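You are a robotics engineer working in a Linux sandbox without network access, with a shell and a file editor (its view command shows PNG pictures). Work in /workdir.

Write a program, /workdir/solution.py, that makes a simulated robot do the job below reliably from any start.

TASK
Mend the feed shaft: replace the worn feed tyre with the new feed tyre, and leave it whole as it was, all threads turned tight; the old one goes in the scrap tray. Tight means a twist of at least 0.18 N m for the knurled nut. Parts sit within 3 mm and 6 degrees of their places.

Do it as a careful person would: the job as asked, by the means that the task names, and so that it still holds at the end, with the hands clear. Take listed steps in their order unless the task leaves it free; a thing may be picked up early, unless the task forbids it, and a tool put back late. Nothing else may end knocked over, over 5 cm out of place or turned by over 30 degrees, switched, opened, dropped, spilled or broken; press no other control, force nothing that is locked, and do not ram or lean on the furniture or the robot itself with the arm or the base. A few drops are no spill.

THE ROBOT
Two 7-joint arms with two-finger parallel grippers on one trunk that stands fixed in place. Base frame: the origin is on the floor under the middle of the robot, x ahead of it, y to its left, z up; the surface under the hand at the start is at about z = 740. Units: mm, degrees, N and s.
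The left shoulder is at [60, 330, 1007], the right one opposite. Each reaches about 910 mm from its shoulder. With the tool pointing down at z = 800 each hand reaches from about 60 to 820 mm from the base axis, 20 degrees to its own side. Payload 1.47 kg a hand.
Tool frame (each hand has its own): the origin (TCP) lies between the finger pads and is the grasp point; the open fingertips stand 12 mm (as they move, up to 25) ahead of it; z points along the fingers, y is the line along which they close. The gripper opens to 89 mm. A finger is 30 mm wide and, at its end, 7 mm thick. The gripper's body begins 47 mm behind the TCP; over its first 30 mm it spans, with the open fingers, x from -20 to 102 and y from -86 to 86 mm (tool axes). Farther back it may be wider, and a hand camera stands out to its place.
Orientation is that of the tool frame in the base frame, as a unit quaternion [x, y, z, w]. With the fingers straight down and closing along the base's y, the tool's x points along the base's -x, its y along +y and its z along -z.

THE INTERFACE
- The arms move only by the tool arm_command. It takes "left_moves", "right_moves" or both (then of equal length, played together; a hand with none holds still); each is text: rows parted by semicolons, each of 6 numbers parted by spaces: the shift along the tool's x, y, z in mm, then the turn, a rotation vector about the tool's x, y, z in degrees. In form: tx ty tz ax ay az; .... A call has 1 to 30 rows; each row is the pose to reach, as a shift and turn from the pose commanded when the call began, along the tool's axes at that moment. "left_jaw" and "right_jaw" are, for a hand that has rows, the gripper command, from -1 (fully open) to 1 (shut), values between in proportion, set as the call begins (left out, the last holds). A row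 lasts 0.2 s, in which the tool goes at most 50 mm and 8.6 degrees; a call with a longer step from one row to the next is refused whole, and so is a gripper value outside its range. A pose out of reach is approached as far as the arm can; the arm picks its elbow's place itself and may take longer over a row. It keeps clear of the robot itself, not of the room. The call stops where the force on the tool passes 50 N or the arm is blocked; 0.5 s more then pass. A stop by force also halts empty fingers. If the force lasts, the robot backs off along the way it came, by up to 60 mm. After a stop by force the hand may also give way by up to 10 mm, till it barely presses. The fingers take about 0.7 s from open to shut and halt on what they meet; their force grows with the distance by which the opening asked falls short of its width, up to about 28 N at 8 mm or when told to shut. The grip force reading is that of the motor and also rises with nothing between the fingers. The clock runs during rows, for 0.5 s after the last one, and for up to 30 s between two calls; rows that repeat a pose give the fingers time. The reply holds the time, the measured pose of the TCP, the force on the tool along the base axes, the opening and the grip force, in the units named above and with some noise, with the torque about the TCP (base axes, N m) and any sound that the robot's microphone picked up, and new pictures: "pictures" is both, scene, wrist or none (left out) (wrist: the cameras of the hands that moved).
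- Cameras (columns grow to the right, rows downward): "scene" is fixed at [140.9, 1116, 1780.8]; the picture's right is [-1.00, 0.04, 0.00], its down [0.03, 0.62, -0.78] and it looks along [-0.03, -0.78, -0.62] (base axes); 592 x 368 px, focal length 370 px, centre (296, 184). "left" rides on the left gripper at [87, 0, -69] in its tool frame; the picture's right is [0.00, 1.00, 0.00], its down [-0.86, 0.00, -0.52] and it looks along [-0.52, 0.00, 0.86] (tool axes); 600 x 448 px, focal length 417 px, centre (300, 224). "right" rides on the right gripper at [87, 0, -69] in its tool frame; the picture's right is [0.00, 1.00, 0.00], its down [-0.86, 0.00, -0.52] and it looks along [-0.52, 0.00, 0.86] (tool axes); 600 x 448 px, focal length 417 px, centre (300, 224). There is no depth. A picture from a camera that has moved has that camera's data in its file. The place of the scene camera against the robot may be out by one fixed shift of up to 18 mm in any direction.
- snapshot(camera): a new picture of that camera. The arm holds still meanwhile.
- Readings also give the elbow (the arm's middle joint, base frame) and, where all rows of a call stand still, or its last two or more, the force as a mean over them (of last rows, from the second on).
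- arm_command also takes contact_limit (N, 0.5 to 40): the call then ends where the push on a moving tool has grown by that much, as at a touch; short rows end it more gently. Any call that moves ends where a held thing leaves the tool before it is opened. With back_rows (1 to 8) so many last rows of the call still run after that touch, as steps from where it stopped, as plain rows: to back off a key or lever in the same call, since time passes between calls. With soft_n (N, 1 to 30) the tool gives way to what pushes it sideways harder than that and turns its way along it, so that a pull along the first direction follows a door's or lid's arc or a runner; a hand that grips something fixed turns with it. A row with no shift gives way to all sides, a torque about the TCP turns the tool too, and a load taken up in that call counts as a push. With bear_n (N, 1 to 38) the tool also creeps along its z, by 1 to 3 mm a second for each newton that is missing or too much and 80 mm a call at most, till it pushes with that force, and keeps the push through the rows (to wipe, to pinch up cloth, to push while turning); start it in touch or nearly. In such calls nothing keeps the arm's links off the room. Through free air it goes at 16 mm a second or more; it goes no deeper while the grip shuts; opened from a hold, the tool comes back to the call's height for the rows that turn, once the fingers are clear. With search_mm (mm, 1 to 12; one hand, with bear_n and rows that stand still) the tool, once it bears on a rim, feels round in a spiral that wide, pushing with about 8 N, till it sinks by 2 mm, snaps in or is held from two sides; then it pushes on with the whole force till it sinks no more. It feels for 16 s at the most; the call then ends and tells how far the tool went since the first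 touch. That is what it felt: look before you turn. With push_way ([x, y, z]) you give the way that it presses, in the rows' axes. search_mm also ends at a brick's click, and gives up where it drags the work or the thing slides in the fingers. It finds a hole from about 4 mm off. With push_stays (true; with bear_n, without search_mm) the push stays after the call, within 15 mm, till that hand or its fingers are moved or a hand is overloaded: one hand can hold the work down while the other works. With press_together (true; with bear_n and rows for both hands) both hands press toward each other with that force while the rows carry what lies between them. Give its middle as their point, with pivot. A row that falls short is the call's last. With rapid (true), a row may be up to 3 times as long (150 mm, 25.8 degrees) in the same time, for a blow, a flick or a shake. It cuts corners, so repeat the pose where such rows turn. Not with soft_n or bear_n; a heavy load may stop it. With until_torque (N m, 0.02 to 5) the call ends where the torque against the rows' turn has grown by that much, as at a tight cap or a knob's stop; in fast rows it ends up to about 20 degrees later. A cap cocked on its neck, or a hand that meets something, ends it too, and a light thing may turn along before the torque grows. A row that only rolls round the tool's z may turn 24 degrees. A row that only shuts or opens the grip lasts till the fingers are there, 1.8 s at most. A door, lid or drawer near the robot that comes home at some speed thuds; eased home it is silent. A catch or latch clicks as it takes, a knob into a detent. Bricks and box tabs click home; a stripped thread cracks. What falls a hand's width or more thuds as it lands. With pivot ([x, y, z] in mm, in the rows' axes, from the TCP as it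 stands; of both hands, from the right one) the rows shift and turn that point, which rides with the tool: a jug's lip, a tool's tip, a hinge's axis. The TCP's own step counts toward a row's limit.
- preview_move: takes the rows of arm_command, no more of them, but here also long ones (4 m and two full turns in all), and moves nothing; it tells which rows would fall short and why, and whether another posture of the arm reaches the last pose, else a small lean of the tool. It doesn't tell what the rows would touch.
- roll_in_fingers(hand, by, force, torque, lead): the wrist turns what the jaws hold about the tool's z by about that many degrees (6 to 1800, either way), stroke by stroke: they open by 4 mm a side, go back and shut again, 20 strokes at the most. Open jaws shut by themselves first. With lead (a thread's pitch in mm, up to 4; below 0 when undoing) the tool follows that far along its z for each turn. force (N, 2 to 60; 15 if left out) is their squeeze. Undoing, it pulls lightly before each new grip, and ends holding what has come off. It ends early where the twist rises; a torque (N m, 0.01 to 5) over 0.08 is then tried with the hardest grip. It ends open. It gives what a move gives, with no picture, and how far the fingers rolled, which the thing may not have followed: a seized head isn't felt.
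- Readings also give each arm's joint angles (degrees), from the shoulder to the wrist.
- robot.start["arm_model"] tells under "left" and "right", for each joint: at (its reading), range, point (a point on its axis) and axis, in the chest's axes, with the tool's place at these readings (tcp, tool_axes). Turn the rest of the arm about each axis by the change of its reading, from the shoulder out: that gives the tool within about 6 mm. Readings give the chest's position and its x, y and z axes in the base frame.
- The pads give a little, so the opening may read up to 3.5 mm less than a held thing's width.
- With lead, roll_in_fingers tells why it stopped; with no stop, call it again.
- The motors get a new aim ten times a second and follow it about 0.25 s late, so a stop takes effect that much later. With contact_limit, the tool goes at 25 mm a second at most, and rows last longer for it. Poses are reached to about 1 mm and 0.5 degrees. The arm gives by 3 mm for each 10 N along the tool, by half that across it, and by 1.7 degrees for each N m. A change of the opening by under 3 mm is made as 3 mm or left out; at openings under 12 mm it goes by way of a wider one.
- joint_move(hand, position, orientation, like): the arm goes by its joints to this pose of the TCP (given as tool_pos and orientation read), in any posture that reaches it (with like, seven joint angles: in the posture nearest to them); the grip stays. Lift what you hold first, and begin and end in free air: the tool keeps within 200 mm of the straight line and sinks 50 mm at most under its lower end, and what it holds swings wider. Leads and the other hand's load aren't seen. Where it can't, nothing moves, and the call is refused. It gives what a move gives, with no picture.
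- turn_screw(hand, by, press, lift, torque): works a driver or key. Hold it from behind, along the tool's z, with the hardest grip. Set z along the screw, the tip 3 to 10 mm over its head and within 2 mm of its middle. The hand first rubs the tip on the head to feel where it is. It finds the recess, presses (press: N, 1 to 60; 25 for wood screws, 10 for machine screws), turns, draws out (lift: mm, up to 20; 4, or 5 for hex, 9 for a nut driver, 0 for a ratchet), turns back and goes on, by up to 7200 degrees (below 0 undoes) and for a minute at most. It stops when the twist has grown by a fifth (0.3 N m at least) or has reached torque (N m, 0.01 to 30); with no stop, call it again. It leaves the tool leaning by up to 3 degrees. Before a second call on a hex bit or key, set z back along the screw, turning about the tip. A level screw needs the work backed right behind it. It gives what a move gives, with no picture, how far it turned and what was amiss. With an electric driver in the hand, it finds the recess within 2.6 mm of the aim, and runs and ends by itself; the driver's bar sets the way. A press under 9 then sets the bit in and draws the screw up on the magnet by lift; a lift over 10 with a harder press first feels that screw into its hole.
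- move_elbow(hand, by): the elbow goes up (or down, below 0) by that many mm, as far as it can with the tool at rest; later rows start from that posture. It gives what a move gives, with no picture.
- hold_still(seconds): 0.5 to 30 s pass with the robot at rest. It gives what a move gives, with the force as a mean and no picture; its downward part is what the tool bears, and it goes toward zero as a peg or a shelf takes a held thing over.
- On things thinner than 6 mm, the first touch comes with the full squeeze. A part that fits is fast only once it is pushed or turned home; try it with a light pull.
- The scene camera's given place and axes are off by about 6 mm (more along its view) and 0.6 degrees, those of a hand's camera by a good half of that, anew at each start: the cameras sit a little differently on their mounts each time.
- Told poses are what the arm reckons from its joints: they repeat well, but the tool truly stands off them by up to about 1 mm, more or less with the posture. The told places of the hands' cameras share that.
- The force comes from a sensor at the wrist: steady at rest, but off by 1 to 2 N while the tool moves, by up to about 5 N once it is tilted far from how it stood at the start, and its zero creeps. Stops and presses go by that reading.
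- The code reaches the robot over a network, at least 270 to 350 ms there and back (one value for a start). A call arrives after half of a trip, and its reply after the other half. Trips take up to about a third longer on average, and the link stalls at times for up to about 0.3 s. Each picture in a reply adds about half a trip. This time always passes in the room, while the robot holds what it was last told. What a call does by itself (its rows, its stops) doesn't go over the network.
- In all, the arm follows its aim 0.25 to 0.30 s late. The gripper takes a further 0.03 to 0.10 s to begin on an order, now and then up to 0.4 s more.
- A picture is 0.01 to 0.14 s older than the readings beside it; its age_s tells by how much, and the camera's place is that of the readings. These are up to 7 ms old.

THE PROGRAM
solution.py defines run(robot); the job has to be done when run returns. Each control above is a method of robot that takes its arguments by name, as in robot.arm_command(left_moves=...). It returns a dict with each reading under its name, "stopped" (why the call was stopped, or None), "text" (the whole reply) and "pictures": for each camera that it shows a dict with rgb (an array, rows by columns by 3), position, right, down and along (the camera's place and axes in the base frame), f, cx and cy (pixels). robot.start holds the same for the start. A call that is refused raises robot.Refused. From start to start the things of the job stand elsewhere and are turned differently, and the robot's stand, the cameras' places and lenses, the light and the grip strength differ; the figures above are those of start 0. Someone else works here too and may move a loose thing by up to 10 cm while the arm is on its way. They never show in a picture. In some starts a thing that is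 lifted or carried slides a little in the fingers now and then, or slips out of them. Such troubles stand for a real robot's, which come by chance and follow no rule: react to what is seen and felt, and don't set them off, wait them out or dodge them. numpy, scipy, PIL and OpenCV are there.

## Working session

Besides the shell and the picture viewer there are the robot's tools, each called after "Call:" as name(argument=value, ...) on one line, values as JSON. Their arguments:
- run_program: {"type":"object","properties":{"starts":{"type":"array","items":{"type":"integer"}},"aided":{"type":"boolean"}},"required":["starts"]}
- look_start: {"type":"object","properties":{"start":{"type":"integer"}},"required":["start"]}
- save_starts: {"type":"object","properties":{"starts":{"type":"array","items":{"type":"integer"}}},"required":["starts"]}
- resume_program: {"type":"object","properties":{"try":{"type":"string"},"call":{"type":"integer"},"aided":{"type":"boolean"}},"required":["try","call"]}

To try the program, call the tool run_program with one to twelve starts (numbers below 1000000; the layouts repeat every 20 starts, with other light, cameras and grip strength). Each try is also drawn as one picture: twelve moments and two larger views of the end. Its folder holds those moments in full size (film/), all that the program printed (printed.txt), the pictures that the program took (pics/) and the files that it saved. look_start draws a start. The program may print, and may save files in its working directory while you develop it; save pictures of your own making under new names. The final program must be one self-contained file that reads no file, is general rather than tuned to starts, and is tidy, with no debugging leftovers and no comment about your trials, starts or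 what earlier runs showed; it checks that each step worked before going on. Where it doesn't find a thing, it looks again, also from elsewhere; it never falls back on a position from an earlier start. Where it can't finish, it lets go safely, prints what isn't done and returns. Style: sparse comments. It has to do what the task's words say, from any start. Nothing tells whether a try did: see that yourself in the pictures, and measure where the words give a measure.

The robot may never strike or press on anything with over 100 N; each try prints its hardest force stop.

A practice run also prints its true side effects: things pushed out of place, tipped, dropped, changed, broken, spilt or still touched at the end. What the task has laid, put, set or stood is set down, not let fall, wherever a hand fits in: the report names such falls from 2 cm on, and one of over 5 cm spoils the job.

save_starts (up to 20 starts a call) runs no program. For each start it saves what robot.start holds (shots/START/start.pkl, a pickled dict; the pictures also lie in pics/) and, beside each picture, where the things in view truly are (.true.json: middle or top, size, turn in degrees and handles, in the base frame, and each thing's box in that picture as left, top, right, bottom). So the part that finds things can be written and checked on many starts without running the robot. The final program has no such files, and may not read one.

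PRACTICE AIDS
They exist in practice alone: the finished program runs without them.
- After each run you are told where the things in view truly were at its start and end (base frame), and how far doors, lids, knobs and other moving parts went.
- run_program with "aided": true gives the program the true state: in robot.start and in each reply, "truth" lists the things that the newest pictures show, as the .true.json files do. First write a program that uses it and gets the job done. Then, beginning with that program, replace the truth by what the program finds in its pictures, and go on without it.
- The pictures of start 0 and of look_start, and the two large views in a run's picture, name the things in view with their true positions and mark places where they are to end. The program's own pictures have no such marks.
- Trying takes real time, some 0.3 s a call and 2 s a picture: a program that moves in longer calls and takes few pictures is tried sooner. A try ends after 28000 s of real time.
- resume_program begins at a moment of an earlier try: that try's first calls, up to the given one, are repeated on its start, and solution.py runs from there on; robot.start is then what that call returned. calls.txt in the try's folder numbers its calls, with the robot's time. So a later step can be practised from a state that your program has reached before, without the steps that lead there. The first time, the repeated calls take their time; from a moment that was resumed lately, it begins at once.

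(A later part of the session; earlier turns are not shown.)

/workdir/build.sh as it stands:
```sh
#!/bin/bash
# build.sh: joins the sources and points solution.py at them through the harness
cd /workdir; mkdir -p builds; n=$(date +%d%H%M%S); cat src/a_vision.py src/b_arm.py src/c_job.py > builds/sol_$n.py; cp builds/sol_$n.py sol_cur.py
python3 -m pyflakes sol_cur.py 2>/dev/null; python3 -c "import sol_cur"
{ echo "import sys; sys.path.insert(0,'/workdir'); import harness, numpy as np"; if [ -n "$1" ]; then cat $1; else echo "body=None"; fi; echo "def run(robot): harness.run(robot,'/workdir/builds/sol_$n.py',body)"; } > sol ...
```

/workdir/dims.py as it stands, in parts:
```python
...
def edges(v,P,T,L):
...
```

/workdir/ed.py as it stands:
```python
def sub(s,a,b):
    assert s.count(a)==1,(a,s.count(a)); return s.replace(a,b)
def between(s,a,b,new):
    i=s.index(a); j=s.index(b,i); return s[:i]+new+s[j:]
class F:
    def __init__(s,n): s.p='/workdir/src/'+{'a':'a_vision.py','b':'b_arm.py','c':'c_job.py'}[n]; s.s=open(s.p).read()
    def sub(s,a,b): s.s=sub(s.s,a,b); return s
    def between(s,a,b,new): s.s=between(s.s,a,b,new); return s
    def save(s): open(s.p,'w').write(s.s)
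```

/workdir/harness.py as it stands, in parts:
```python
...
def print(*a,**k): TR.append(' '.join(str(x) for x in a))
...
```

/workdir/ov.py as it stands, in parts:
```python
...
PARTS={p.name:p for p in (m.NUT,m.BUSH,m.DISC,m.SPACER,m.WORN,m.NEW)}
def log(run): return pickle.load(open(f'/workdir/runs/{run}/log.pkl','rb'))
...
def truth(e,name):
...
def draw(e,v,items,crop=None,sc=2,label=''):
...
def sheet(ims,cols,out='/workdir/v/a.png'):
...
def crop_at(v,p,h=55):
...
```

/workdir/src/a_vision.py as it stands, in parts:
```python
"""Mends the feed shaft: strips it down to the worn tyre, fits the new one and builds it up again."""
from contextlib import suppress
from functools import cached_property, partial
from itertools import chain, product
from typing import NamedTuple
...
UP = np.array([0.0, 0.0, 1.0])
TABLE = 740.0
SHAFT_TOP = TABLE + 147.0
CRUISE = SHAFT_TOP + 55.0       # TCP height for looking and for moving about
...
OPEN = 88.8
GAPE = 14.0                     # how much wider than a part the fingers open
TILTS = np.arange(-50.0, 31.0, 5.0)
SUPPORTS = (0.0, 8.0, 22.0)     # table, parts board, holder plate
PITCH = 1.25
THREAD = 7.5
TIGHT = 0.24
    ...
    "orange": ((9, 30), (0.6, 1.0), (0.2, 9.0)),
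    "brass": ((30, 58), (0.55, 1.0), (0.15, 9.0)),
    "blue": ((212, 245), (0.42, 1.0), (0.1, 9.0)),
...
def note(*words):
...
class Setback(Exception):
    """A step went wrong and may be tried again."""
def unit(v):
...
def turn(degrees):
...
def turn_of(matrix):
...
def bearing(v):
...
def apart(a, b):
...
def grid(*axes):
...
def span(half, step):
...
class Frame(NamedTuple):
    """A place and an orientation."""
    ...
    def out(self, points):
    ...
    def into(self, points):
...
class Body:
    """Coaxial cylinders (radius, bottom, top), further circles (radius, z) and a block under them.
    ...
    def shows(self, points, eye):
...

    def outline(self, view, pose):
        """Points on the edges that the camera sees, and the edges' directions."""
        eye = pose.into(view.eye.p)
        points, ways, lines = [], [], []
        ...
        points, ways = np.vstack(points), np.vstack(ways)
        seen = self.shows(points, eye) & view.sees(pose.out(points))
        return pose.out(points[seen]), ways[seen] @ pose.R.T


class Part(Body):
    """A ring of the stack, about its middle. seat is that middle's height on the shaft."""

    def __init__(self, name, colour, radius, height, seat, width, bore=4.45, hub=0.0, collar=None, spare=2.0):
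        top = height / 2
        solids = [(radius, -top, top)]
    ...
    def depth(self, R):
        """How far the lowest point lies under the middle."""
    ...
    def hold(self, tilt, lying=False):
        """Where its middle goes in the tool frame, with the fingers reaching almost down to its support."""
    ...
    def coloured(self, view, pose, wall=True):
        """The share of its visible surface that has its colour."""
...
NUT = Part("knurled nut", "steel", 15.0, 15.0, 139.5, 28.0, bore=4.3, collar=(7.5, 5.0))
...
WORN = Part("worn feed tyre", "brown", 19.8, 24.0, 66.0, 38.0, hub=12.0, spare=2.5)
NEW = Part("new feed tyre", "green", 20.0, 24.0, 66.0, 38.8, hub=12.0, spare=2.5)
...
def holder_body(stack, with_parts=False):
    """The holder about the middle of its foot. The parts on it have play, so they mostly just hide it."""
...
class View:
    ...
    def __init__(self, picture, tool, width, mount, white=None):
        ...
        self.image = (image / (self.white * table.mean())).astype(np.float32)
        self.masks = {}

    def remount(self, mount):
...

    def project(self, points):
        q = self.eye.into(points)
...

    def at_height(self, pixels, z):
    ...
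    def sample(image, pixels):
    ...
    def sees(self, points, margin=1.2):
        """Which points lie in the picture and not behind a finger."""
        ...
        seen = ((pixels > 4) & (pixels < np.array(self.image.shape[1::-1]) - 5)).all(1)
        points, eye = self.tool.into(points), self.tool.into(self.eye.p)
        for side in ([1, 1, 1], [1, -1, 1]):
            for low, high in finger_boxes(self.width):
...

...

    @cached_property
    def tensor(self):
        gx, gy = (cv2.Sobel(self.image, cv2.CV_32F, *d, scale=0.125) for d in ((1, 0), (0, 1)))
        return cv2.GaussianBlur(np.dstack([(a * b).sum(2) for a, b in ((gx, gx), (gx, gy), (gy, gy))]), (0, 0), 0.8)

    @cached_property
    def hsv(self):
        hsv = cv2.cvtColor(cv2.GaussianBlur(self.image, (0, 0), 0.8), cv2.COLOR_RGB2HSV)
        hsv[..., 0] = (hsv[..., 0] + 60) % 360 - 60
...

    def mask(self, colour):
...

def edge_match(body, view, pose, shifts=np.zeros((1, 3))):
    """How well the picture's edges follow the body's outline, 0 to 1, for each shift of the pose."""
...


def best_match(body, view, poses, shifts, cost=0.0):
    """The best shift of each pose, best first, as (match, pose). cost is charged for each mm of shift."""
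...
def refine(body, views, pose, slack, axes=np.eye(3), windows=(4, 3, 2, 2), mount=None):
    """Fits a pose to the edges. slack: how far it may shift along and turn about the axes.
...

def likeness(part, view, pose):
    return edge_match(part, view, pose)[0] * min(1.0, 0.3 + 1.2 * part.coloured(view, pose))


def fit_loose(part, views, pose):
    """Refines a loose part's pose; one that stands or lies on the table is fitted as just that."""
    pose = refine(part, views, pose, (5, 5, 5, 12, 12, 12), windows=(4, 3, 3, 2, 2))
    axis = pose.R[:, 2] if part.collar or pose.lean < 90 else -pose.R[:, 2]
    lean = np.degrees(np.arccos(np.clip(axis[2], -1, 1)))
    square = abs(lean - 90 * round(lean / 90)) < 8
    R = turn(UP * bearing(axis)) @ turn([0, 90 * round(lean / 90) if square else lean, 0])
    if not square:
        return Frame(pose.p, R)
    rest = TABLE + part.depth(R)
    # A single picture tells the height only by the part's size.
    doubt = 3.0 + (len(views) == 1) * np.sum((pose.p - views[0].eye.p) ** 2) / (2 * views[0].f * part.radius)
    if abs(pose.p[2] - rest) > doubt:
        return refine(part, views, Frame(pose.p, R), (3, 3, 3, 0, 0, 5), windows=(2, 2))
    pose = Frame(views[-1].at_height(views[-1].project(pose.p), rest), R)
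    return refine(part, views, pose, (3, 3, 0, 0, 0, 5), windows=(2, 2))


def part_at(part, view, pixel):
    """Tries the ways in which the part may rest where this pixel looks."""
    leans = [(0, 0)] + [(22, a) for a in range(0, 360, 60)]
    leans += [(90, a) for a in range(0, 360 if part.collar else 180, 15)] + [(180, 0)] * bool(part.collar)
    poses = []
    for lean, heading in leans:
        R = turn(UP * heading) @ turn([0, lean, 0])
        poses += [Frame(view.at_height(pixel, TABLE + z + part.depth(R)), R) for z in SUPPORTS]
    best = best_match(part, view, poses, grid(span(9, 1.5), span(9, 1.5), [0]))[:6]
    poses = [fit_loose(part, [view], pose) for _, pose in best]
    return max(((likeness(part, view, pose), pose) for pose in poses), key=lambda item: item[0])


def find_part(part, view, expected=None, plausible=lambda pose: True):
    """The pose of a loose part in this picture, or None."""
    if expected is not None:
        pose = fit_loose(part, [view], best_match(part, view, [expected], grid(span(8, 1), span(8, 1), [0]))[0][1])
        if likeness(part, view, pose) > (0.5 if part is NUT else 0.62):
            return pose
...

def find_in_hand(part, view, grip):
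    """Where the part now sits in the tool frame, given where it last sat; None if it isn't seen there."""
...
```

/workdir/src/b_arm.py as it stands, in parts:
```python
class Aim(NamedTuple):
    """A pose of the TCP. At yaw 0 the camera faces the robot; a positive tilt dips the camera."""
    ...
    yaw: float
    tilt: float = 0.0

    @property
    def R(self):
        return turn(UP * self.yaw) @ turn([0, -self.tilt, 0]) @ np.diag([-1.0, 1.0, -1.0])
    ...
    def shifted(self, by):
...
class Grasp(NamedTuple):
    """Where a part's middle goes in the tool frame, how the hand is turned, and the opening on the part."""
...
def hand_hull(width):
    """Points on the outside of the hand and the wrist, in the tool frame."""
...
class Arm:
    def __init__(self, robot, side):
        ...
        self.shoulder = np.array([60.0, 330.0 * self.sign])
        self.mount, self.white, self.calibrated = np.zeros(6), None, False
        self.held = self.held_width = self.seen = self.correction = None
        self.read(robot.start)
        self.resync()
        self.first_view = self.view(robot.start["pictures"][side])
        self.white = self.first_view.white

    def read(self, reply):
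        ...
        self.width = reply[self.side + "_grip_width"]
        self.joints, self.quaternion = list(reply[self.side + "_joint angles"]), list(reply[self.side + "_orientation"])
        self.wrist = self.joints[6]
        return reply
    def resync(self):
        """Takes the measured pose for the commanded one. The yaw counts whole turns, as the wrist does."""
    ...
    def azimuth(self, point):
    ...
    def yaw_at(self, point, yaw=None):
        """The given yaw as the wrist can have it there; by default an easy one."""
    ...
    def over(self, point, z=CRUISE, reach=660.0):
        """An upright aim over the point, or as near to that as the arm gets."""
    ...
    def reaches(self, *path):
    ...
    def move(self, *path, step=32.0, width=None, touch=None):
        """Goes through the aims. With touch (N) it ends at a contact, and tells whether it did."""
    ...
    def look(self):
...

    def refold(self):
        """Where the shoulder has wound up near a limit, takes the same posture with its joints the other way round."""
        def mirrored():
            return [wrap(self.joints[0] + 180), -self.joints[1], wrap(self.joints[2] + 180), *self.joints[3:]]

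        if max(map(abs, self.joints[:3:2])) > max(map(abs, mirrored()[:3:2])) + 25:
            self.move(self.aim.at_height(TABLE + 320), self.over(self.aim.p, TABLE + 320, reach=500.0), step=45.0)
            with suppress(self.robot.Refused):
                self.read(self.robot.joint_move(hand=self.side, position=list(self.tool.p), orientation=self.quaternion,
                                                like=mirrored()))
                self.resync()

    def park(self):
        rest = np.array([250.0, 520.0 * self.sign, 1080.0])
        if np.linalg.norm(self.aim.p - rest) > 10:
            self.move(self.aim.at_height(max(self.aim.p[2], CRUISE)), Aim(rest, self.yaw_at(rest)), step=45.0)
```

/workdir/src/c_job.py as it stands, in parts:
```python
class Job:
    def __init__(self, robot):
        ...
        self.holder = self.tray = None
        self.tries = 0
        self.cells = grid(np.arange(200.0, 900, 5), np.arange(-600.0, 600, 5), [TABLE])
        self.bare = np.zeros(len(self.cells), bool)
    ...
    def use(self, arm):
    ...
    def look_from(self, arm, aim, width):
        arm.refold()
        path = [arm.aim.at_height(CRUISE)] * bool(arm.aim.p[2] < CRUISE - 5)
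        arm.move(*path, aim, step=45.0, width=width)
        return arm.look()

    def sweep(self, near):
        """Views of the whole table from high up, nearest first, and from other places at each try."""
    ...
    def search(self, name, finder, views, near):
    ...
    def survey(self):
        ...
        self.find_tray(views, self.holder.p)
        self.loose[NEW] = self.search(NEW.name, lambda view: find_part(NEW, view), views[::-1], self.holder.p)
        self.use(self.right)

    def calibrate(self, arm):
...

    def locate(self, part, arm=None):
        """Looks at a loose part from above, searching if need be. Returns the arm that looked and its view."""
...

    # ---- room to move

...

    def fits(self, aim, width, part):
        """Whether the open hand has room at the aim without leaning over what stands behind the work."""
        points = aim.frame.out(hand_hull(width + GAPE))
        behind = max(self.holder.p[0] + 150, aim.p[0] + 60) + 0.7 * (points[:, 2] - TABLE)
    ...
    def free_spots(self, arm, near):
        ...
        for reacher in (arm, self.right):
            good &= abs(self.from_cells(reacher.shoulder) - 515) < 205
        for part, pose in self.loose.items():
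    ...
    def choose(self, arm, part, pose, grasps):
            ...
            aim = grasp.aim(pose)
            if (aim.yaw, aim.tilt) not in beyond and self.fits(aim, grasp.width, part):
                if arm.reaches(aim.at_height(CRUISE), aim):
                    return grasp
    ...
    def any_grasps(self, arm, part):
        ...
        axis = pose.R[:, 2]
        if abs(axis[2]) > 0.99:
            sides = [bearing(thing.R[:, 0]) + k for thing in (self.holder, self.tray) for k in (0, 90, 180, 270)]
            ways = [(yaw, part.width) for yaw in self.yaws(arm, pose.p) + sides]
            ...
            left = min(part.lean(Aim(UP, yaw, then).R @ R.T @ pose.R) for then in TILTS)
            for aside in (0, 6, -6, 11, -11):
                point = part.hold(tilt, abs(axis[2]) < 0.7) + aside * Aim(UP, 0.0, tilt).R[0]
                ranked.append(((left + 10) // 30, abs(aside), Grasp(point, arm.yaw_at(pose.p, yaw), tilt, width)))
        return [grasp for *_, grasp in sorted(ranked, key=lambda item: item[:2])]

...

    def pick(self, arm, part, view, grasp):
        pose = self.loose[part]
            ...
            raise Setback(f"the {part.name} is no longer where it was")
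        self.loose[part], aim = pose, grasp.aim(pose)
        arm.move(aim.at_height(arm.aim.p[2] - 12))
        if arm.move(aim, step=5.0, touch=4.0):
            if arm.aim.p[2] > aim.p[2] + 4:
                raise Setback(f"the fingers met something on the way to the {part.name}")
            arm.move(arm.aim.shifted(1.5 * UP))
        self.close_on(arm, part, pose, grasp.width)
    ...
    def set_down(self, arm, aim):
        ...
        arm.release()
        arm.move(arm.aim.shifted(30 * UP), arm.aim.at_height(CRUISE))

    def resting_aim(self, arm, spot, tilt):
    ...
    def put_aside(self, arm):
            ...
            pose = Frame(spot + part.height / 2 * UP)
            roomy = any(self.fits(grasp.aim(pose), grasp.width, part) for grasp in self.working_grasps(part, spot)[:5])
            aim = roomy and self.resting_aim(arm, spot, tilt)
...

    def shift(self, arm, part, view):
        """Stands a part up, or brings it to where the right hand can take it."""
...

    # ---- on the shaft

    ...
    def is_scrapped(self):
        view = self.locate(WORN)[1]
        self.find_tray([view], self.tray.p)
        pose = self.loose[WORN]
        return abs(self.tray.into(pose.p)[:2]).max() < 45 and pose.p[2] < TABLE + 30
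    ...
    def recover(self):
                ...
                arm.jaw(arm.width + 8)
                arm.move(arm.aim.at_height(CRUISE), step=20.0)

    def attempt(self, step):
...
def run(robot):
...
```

```bash
cd /workdir && rm -rf src_v3 && cp -r src src_v3 && python3 - <<'E'
from ed import *
a=F('a')
a.sub("SUPPORTS = (0.0, 8.0, 22.0)     # table, parts board, holder plate\n","")
a.sub("from contextlib import suppress\n","from contextlib import suppress\nfrom copy import copy\n")
a.sub('"brass": ((30, 58), (0.55, 1.0), (0.15, 9.0))','"brass": ((30, 62), (0.42, 1.0), (0.15, 9.0))')
a.sub('''    def outline(self, view, pose):
        """Points on the edges that the camera sees, and the edges' directions."""
''','''    def edges(self, view, pose):
        """Points on the edges that face the camera, and the edges' directions."""
''')
a.sub('''        seen = self.shows(points, eye) & view.sees(pose.out(points))
        return pose.out(points[seen]), ways[seen] @ pose.R.T
''','''        seen = self.shows(points, eye)
        return pose.out(points[seen]), ways[seen] @ pose.R.T

    def outline(self, view, pose):
        """Those of the edges that are in the picture."""
        points, ways = self.edges(view, pose)
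        seen = view.sees(points)
        return points[seen], ways[seen]
''')
a.sub("        self.masks = {}\n","        self.masks, self.screen = {}, None\n")
a.sub('''    def project(self, points):''','''    def screened(self, body, pose):
        """The same view, with what lies behind this body taken as unseen."""
        view = copy(self)
        view.screen = body, pose
        return view

    def project(self, points):''')
a.sub('''        points, eye = self.tool.into(points), self.tool.into(self.eye.p)
''','''        if self.screen:
            body, pose = self.screen
            seen &= body.shows(pose.into(points + 2 * UP), pose.into(self.eye.p))
        points, eye = self.tool.into(points), self.tool.into(self.eye.p)
''')
a.sub('''    @cached_property
    def hsv(self):''','''    @cached_property
    def edge_maps(self):
        """The strength of edges by the direction of their normal, in steps of 15 degrees, with a wide border."""
        maps = [edge_strength(self.tensor, *turn(UP * angle)[:2, 0]) for angle in range(0, 180, 15)]
        return np.pad(np.array(maps, np.float32), ((0, 0), (BORDER, BORDER), (BORDER, BORDER)))

    @cached_property
    def hsv(self):''')
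a.sub("PITCH = 1.25\n","CELL, BORDER = 60, 200          # pixels\nPITCH = 1.25\n")
a.between("def edge_match(body, view, pose","def best_match(",'''def edge_strength(tensor, nx, ny):
    xx, xy, yy = np.moveaxis(tensor, -1, 0)
    across = np.maximum(nx * nx * xx + 2 * nx * ny * xy + ny * ny * yy, 0)
    along = np.maximum(xx + yy - across, 0)
    return np.tanh(np.maximum(np.sqrt(across) - 2 * np.sqrt(along), 0) / 0.025)


def edge_match(body, view, pose, shifts=np.zeros((1, 3))):
    """How well the picture's edges follow the body's outline, 0 to 1, for each shift of the pose."""
    points, ways = body.outline(view, pose)
    if len(points) < 25:
        return np.zeros(len(shifts))
    tensor = view.sample(view.tensor, view.project(points + shifts[:, None]))
    return edge_strength(tensor, *view.normals(points, ways)[1].T).mean(1)


''')
a.between("def likeness(part, view, pose):","def find_in_hand(",'''def likeness(part, view, pose):
    """How much the picture looks like the part at this pose, 0 to 1."""
    shown = view.sees(part.edges(view, pose)[0]).mean()
    colour = 1.0 if part is NUT else 0.3 + 1.2 * part.coloured(view, pose)
    return edge_match(part, view, pose)[0] * min(1.0, colour) * min(1.0, shown / 0.7)


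def fit_loose(part, views, pose):
    """Refines a loose part's pose; one that may just stand or lie is fitted as that. Returns its likeness too."""
    def rated(pose):
        return np.mean([likeness(part, view, pose) for view in views]), pose

    pose = refine(part, views, pose, (5, 5, 5, 12, 12, 12), windows=(4, 3, 3, 2, 2))
    lean, axis = part.lean(pose.R), pose.R[:, 2] * (1 if part.collar or pose.lean < 90 else -1)
    free = rated(Frame(pose.p, leaning(lean, bearing(axis))))
    off = abs(lean - 90 * round(lean / 90))
    if off > 22:
        return free
    pose = refine(part, views, Frame(pose.p, leaning(90 * round(lean / 90), bearing(axis))), (4, 4, 4, 0, 0, 5), windows=(3, 2, 2))
    rest = TABLE + part.depth(pose.R)
    # A single picture tells the height only by the part's size.
    doubt = 3.0 + (len(views) == 1) * np.sum((pose.p - views[0].eye.p) ** 2) / (2 * views[0].f * part.radius)
    if abs(pose.p[2] - rest) < doubt:
        pose = Frame(views[-1].at_height(views[-1].project(pose.p), rest), pose.R)
        pose = refine(part, views, pose, (3, 3, 0, 0, 0, 5), windows=(2, 2))
    square = rated(pose)
    return square if off < 7 or square[0] > free[0] - 0.05 else free


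def leaning(lean, heading):
    return turn(UP * heading) @ turn([0, lean, 0])


def scan(part, view, pixel):
    """For each way in which the part may rest, where it best matches the edges in the cell round this pixel."""
    leans = [(0, 1), (22, 6), (45, 10), (68, 14), (90, 24)] + [(112, 14), (135, 10), (158, 6), (180, 1)] * bool(part.collar)
    for lean, count in leans:
        for heading in np.arange(count) * 360 / count:
            R = leaning(lean, heading)
            z = TABLE + 8 + part.depth(R)
            pixels, normals = view.normals(*part.edges(view, Frame(view.at_height(pixel, z), R)))
            corners = np.clip(np.round(pixels).astype(int) + BORDER - CELL // 2, 0, None)
            kinds = np.round(bearing(normals.T) / 15).astype(int) % 12
            match = sum(view.edge_maps[k, y:y + CELL, x:x + CELL] for k, (x, y) in zip(kinds, corners)) / len(kinds)
            _, best, _, place = cv2.minMaxLoc(match)
            yield best, Frame(view.at_height(pixel + place - CELL // 2, z), R)


def guesses(part, view, plausible):
    """Poses at which the picture may show the part, best first."""
    cue = view.mask(part.colour) + view.mask("slate") * (part is NUT)
    found = []
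    for x, y in grid(*(range(0, size - 10, CELL) for size in cue.shape[::-1])):
        pixel = np.array([x, y]) + CELL // 2
        if cue[y:y + CELL, x:x + CELL].sum() > 40 and plausible(view.at_height(pixel, TABLE + 20), 45):
            best = sorted(scan(part, view, pixel), key=lambda item: -item[0])[:12]
            found += [(likeness(part, view, pose), pose) for _, pose in best if plausible(pose.p, 10)]
    poses = []
    for match, pose in sorted(found, key=lambda item: -item[0]):
        rivals = [other for other in poses if apart(other.p, pose.p) < 12]
        if match > 0.3 and len(rivals) < 4 and all(part.lean(other.R.T @ pose.R) > 20 for other in rivals):
            poses.append(pose)
    return poses[:14]


def find_standing(part, view, expected):
    """The pose of a part that stands on the table near where it is expected, or None."""
    start = Frame(np.array([*expected.p[:2], TABLE + part.height / 2]))
    match, pose = fit_loose(part, [view], best_match(part, view, [start], grid(span(12, 1), span(12, 1), [0]))[0][1])
    return pose if match > 0.62 and apart(pose.p, start.p) < 20 and pose.lean < 1 and abs(pose.p[2] - start.p[2]) < 0.1 else None


def find_again(part, views, pose, depth):
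    """Fits a part that the first view shows at the pose, give or take the depth, to all views. Returns its likeness too."""
    ray = unit(pose.p - views[0].eye.p)
    shifts = grid(span(2, 1), span(2, 1), span(depth, 1)) @ np.array([[1, 0, 0], [0, 1, 0], ray])
    match, pose = best_match(part, views[-1], [pose], shifts)[0]
    return fit_loose(part, views, pose) if match > 0.25 else (0.0, pose)


''')
a.save()

b=F('b')
b.between("    def refold(self):","    def park(self):",'''    def refold(self):
        """Goes high over the table and takes an easy posture there, with the elbow out."""
        home = self.over(self.aim.p, TABLE + 310, reach=480.0)
        with suppress(Setback):
            self.move(self.aim._replace(p=home.p), step=45.0)
        half, side = np.radians(home.yaw) / 2, self.sign
        like = [self.azimuth(home.p) + 70 * side, 45, -90 * side, 100, 45 * side, 85, -110]
        with suppress(self.robot.Refused):
            self.read(self.robot.joint_move(hand=self.side, position=list(home.p), like=like,
                                            orientation=[-np.sin(half), np.cos(half), 0.0, 0.0]))
        self.resync()
        self.strained = False

    def rise(self):
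        """Lifts the empty hand to where it may move about, and sets it upright."""
        with suppress(Setback):
            if self.aim.p[2] < CRUISE - 5:
                self.move(self.aim.at_height(CRUISE))
        if self.aim.p[2] < SHAFT_TOP + 25:
            self.move(self.aim._replace(p=self.over(self.aim.p, reach=600.0).p))
        with suppress(Setback):
            if abs(self.aim.tilt) > 3:
                self.move(Aim(self.over(self.aim.p, self.aim.p[2]).p, self.aim.yaw))
        shoulder, _, upper_arm, _, forearm, bend, _ = self.joints
        if self.strained or max(abs(shoulder), abs(upper_arm) - 20, abs(forearm) + 15) > 120 or bend < 0:
            self.refold()

''')
b.sub("            self.move(self.aim.at_height(max(self.aim.p[2], CRUISE)), Aim(rest, self.yaw_at(rest)), step=45.0)",
"            self.rise()\n            self.move(Aim(rest, self.yaw_at(rest)), step=45.0)")
b.sub('''        self.joints, self.quaternion = list(reply[self.side + "_joint angles"]), list(reply[self.side + "_orientation"])
''','''        self.joints = reply[self.side + "_joint angles"]
''')
b.sub("self.mount, self.white, self.calibrated = np.zeros(6), None, False","self.mount, self.white, self.calibrated, self.strained = np.zeros(6), None, False, False")
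b.sub('''            self.resync()
            raise Setback(f"the {self.side} arm fell short''','''            self.resync()
            self.strained = True
            raise Setback(f"the {self.side} arm fell short''')
b.sub('''    tilt: float
    width: float
''','''    tilt: float
    width: float
    gape: float = GAPE
''')
b.save()

c=F('c')
c.between("        arm.refold()\n","        return arm.look()","        arm.rise()\n        arm.move(aim._replace(yaw=arm.yaw_at(aim.p, aim.yaw)), step=45.0, width=width)\n")
c.sub('''        self.loose[NEW] = self.search(NEW.name, lambda view: find_part(NEW, view), views[::-1], self.holder.p)
        self.use(self.right)
''','''        found = [fit_loose(NEW, [view], pose) for view in views for pose in guesses(NEW, view, self.in_work_area)[:4]]
        match, pose = max(found, key=lambda item: item[0], default=(0, None))
        if match > 0.5:
            self.loose[NEW] = pose
        self.use(self.right)
        if NEW not in self.loose:
            self.locate(NEW)
''')
c.between("    def locate(self, part, arm=None):","    # ---- room to move",'''    def in_work_area(self, point, margin):
        """Whether a loose part can be here: on the table, in reach and not in the shaft's way."""
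        edge = np.percentile(self.cells[self.bare, 0], 2) if self.bare.any() else 0.0
        return (edge - 30 - margin < point[0] < self.holder.p[0] + 230 + margin and abs(point[1]) < 700 + margin
                and apart(point, self.holder.p) > 28 - margin)

    def hand_for(self, point):
        return self.use(self.right if apart(point, self.right.shoulder) < 790 or point[1] < 0 else self.left)

    def part_view(self, view):
        return view.screened(holder_body(self.stack), self.holder)

    def circle(self, near):
        """Views of a place from four sides."""
        arm = self.hand_for(near)
        top = arm.over(near[:2] + 25 * turn(UP * 137 * self.tries)[:2, 0], CRUISE + 35, reach=620.0)
        for swing in (0, 80, 160, 240):
            yield self.look_from(arm, top._replace(yaw=top.yaw + arm.sign * (swing + 20 * (self.tries % 3))), OPEN)

    def hunt(self, part, near):
        """Searches until two views agree on the part's pose. Returns that and the views that show it."""
        def rests(pose):
            height = pose.p[2] - part.depth(pose.R) - TABLE
            crowded = min(apart(pose.p, thing.p) for thing in (self.holder, self.tray)) < 100
            return -5 < height < (46 if crowded else 14) and self.in_work_area(pose.p, 0)

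        seen = []
        for view in map(self.part_view, chain(self.circle(near), self.sweep(near))):
            new = guesses(part, view, self.in_work_area)
            pairs = [(view, other, pose) for other, _ in seen for pose in new]
            pairs += [(other, view, pose) for other, poses in seen for pose in poses]
            seen.append((view, new))
            found = []
            for first, second, pose in pairs:
                if unit(first.eye.p - pose.p) @ unit(second.eye.p - pose.p) < 0.985:
                    match, pose = find_again(part, [first, second], pose, 30)
                    if match > 0.55 and rests(pose) and min(likeness(part, v, pose) for v in (first, second)) > 0.48:
                        found.append(pose)
            views = [v for v, _ in seen]
            if found:
                pose = max(found, key=lambda pose: sum(likeness(part, v, pose) for v in views))
                note("hunted", part.name, pose.p, pose.lean, [likeness(part, v, pose) for v in views])
                return pose, sorted(views, key=lambda v: -likeness(part, v, pose))[:2]
        raise Setback(f"the {part.name} is nowhere to be seen")

    def locate(self, part):
        """Finds a loose part and returns the views that show it."""
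        expected, pose = self.loose.pop(part, None), None
        if expected and part.lean(expected.R) < 20:
            arm = self.hand_for(expected.p)
            views = [self.part_view(self.look_from(arm, arm.over(expected.p), 70.0))]
            pose = find_standing(part, views[0], expected)
        if pose is None:
            pose, views = self.hunt(part, expected.p if expected else self.holder.p)
        self.loose[part] = pose
        return views

''')
c.sub('''    def fits(self, aim, width, part):''','''    def fits(self, aim, opening, part):''').sub("hand_hull(width + GAPE))","hand_hull(opening))")
c.sub("self.fits(aim, grasp.width, part):\n                if arm.reaches(aim.at_height(CRUISE), aim):",
"self.fits(aim, grasp.width + grasp.gape, part):\n                if any(apart(aim.p, other.p) < 8 and abs(turn_of(aim.R.T @ other.R)).max() < 25 for other in self.blocked):\n                    continue\n                if arm.reaches(aim.at_height(CRUISE), aim):")
c.sub("self.fits(grasp.aim(pose), grasp.width, part) for","self.fits(grasp.aim(pose), grasp.width + GAPE, part) for")
c.sub("        self.tries = 0\n","        self.blocked = []       # aims on the way to which the fingers met something\n        self.tries = 0\n")
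c.sub("good &= abs(self.from_cells(reacher.shoulder) - 515) < 205","good &= abs(self.from_cells(reacher.shoulder) - 490) < 180")
c.sub("        if abs(axis[2]) > 0.99:\n","        if abs(axis[2]) > 0.93:\n")
c.sub('''            for aside in (0, 6, -6, 11, -11):
                point = part.hold(tilt, abs(axis[2]) < 0.7) + aside * Aim(UP, 0.0, tilt).R[0]
                ranked.append(((left + 10) // 30, abs(aside), Grasp(point, arm.yaw_at(pose.p, yaw), tilt, width)))
''','''            for aside, gape in product((0, 6, -6, 11, -11), (GAPE, 7.0)):
                point = part.hold(tilt, abs(axis[2]) < 0.7) + aside * Aim(UP, 0.0, tilt).R[0]
                ranked.append(((left + 10) // 30, abs(aside) - gape, Grasp(point, arm.yaw_at(pose.p, yaw), tilt, width, gape)))
''')
c.between("    def pick(self, arm, part, view, grasp):","        self.loose[part], aim = pose, grasp.aim(pose)",'''    def pick(self, arm, part, views, grasp):
        pose = self.loose[part]
        aim = grasp.aim(pose)
        arm.move(aim.at_height(CRUISE), width=grasp.width + grasp.gape, step=45.0)
        if arm.move(aim.shifted((2 * part.depth(pose.R) + 26) * UP)):
            pass
        close = self.part_view(arm.look())
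        pose = find_again(part, views + [close], pose, 8)[1]
        note("close", part.name, pose.p, pose.lean, [likeness(part, v, pose) for v in views + [close]])
        if likeness(part, close, pose) < 0.4:
            raise Setback(f"the {part.name} is no longer where it was")
''')
c.sub('''        arm.move(aim.at_height(CRUISE), width=grasp.width + grasp.gape, step=45.0)
        if arm.move(aim.shifted((2 * part.depth(pose.R) + 26) * UP)):
            pass
''','''        arm.move(aim.at_height(CRUISE), aim.shifted((2 * part.depth(pose.R) + 26) * UP), width=grasp.width + grasp.gape)
''')
c.sub('''            if arm.aim.p[2] > aim.p[2] + 4:
''','''            if arm.aim.p[2] > aim.p[2] + 4:
                self.blocked.append(aim)
''')
c.sub("        arm.move(arm.aim.shifted(30 * UP), arm.aim.at_height(CRUISE))\n","        arm.rise()\n")
c.between("    def shift(self, arm, part, view):","    # ---- on the shaft",'''    def shift(self, part, views):
        """Stands a part up, or brings it to where the right hand can take it."""
        pose = self.loose[part]
        for arm in (self.right, self.left):
            if apart(pose.p, arm.shoulder) < 830:
                self.use(arm).rise()
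                grasp = self.choose(arm, part, pose, self.any_grasps(arm, part))
                if grasp:
                    note("shift", arm.side, np.round(grasp.point, 1), *np.round(grasp[1:], 1))
                    self.pick(arm, part, views, grasp)
                    return self.put_aside(arm)
        raise Setback(f"neither hand can get at the {part.name}")

    def fetch(self, part):
        """Ends with the part standing in the right hand."""
        for _ in range(6):
            views = self.locate(part)
            pose = self.loose[part]
            if pose.lean < 8 and apart(pose.p, self.right.shoulder) < 790:
                grasp = self.choose(self.use(self.right), part, pose, self.working_grasps(part, pose.p))
                if grasp:
                    return self.pick(self.right, part, views, grasp)
            self.shift(part, views)
        raise Setback(f"the {part.name} won't stand up")

''')
c.sub('''        view = self.locate(WORN)[1]
        self.find_tray([view], self.tray.p)
''','''        self.find_tray([view.screened(Body(), self.holder) for view in self.locate(WORN)], self.tray.p)
''').sub("[view.screened(Body(), self.holder) for view in self.locate(WORN)]","self.locate(WORN)")
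c.sub("                arm.move(arm.aim.at_height(CRUISE), step=20.0)\n","            arm.rise()\n")
c.save()
E
./build.sh; grep -n "doubt\|span(12" src/a_vision.py | head; cat > t5.py <<'E'
# emulates the hunt on logged views of a still scene
import sys,time,collections
from ov import *
from multiprocessing import Pool
def job(run):
    cv2.setNumThreads(1); L=log(run); groups=collections.defaultdict(list); out=[]
    for i,e in enumerate(L):
        if e['pos'][2]<935 or e['held'] or e['holder'] is None or not e['truth'] or not e['mount'].any(): continue
        for name,p in PARTS.items():
            t=truth(e,name)
            if t and m.apart(t['centre'],e['holder'][0])>10 and t['centre'][2]>700: groups[name,tuple(t['centre']),t['tilt']].append(i)
    for (name,c,tilt),idx in groups.items():
        p=PARTS[name]; tl=tilt if p.collar else min(tilt,180-tilt)
        if tl<3 and c[2]<757 and p is not m.NUT and m.apart(c,L[idx[0]]['holder'][0])>100 and name!='worn feed tyre': continue
        vs=[]
        for i in idx:
            v=view(L[i]); v.e=L[i]
            if v.sees(np.array([c],float),6)[0] and np.linalg.norm(v.eye.p-c)<480 and all(np.linalg.norm(v.eye.p-u.eye.p)>65 for u in vs): vs.append(v)
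        if len(vs)<2: continue
        vs=vs[:4]; e=vs[0].e
        j=m.Job.__new__(m.Job); j.holder=m.Frame(*e['holder']); j.stack=[PARTS[n] for n in e['stack']]; j.tray=m.Frame(j.holder.p+[100,-165,0]); j.tries=0
        j.cells=np.array([[j.holder.p[0]-230,0,740.]]); j.bare=np.ones(1,bool)
        j.circle=lambda near:iter(vs); j.sweep=lambda near:iter([]); t0=time.time()
        try:
            pose,used=j.hunt(p,j.holder.p); res=f'err {np.round(pose.p-c)} lean {p.lean(pose.R):.0f} like {np.round([m.likeness(p,v,pose) for v in used],2)}'
            bad=np.linalg.norm(pose.p-c)>3.5 or abs(p.lean(pose.R)-tl)>8
        except m.Setback: res='MISS'; bad=True
        out.append((bad,f'{run[4:]} {name} {np.round(np.array(c)-j.holder.p)} tilt {tl} views {[k for k in idx if any(L[k] is v.e for v in vs)]} {res} {time.time()-t0:.0f}s'))
    return out
if __name__=='__main__':
    R=sum(Pool(2).map(job,sys.argv[1:],1),[]); print(len(R),'cases; worst like',sorted(s.split('like ')[1][:11] for b,s in R if not b)[:5])
    for b,s in R:
        if b: print(s)
E
time python3 t5.py 015_start{1,4,7,10,11,12,13,14}
```

```text
471:    doubt = 3.0 + (len(views) == 1) * np.sum((pose.p - views[0].eye.p) ** 2) / (2 * views[0].f * part.radius)
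472:    if abs(pose.p[2] - rest) < doubt:
518:    match, pose = fit_loose(part, [view], best_match(part, view, [start], grid(span(12, 1), span(12, 1), [0]))[0][1])
539:    shifts = grid(span(12, 0.75), [0], span(12, 0.75)) @ axes.T
32 cases; worst like ['[0.64 0.6 ]', '[0.7  0.67]', '[0.71 0.69]', '[0.72 0.55]', '[0.74 0.54]']
start1 knurled nut [-106.  149.    7.] tilt 180 views [23, 24, 38, 46] err [136.  76.   6.] lean 45 like [0.77 0.63] 10s
start7 brass bush [-46.  68.   9.] tilt 90 views [34, 46, 93, 119] MISS 4s
start11 knurled nut [-45. -79.   6.] tilt 180 views [16, 17, 19, 32] err [-1. -3.  1.] lean 26 like [0.86 0.65] 13s
start11 long spacer [191.  18.   9.] tilt 80 views [55, 56, 70, 71] MISS 2s
start14 knurled nut [32. -3. 32.] tilt 40 views [16, 17] err [148. -22. -23.] lean 46 like [0.67 0.62] 13s
start14 knurled nut [33. -2. 32.] tilt 41 views [29, 36, 39, 55] err [148.  -0. -24.] lean 49 like [0.68 0.53] 13s
real	1m21.140s
user	2m16.524s
sys	0m2.038s
```

```bash
cd /workdir && cat > t6.py <<'E'
from ov import *
import collections
G=collections.defaultdict(list)
for run in ['015_start%d'%k for k in (1,7,10,11,12,13)]+['013_start3','013_start16']:
    seen=set()
    for e in log(run):
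        t=truth(e,'knurled nut') if e['truth'] else None
        if not t or e['holder'] is None or m.apart(t['centre'],e['holder'][0])<10 or not(t['tilt']<3 or t['tilt']>177) or t['centre'][2]>772: continue
        c=np.array(t['centre'],float); key=(tuple(np.round(np.array(e['pos'])/12)),tuple(np.round(np.array(e['quat'])*5)))
        v=view(e).screened(m.holder_body([PARTS[n] for n in e['stack']]),m.Frame(*e['holder'])); d=np.linalg.norm(v.eye.p-c)
        if key in seen or d>400 or v.sees(m.NUT.edges(v,m.Frame(c))[0]).mean()<0.9: continue
        seen.add(key); inv=t['tilt']>90; r=[]
        for flip in (False,True):
            R=m.leaning(180*flip,0); p=c+m.UP*5*(flip!=inv)*(1 if flip else -1)
            pose=m.best_match(m.NUT,v,[m.Frame(p,R)],m.grid(m.span(4,.5),m.span(4,.5),[0]))[0][1]
            pose=m.refine(m.NUT,[v],pose,(2,2,1,0,0,0)); r.append(m.edge_match(m.NUT,v,pose)[0])
            if not flip: r.append(m.edge_match(m.Body(circles=[(7.5,12.5)]),v,pose,m.grid(m.span(1.5,.5),m.span(1.5,.5),[0])).max())
        G[inv,'close' if d<190 else 'far'].append(r+[m.NUT.coloured(v,pose)])
for k,r in sorted(G.items()):
    r=np.array(r); print(k,len(r),'up',np.percentile(r[:,0],[0,50,100]),'phantom',np.percentile(r[:,1],[0,10,50,90,100]),'inv-up',np.percentile(r[:,2]-r[:,0],[0,50,100]))
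E
python3 t6.py; python3 - <<'E'
from ov import *
ims=[]
for run,name,idx in (('015_start7','brass bush',[34,46,93,119]),('015_start11','long spacer',[55,56,70,71])):
    L=log(run)
    for i in idx:
        e=L[i]; v=view(e); ims.append(draw(e,v,[],crop_at(v,truth(e,name)['centre'],60),2,str(i)))
sheet(ims,4)
E
```

```text
(False, 'close') 7 up [0.67 0.84 0.89] phantom [0.17 0.19 0.2  0.36 0.36] inv-up [-0.44 -0.4  -0.37]
(False, 'far') 84 up [0.24 0.79 1.  ] phantom [0.18 0.21 0.25 0.36 0.45] inv-up [-0.46 -0.36 -0.03]
(True, 'far') 26 up [0.53 0.65 1.  ] phantom [0.33 0.53 0.65 0.77 0.77] inv-up [-0.2   0.08  0.14]
```

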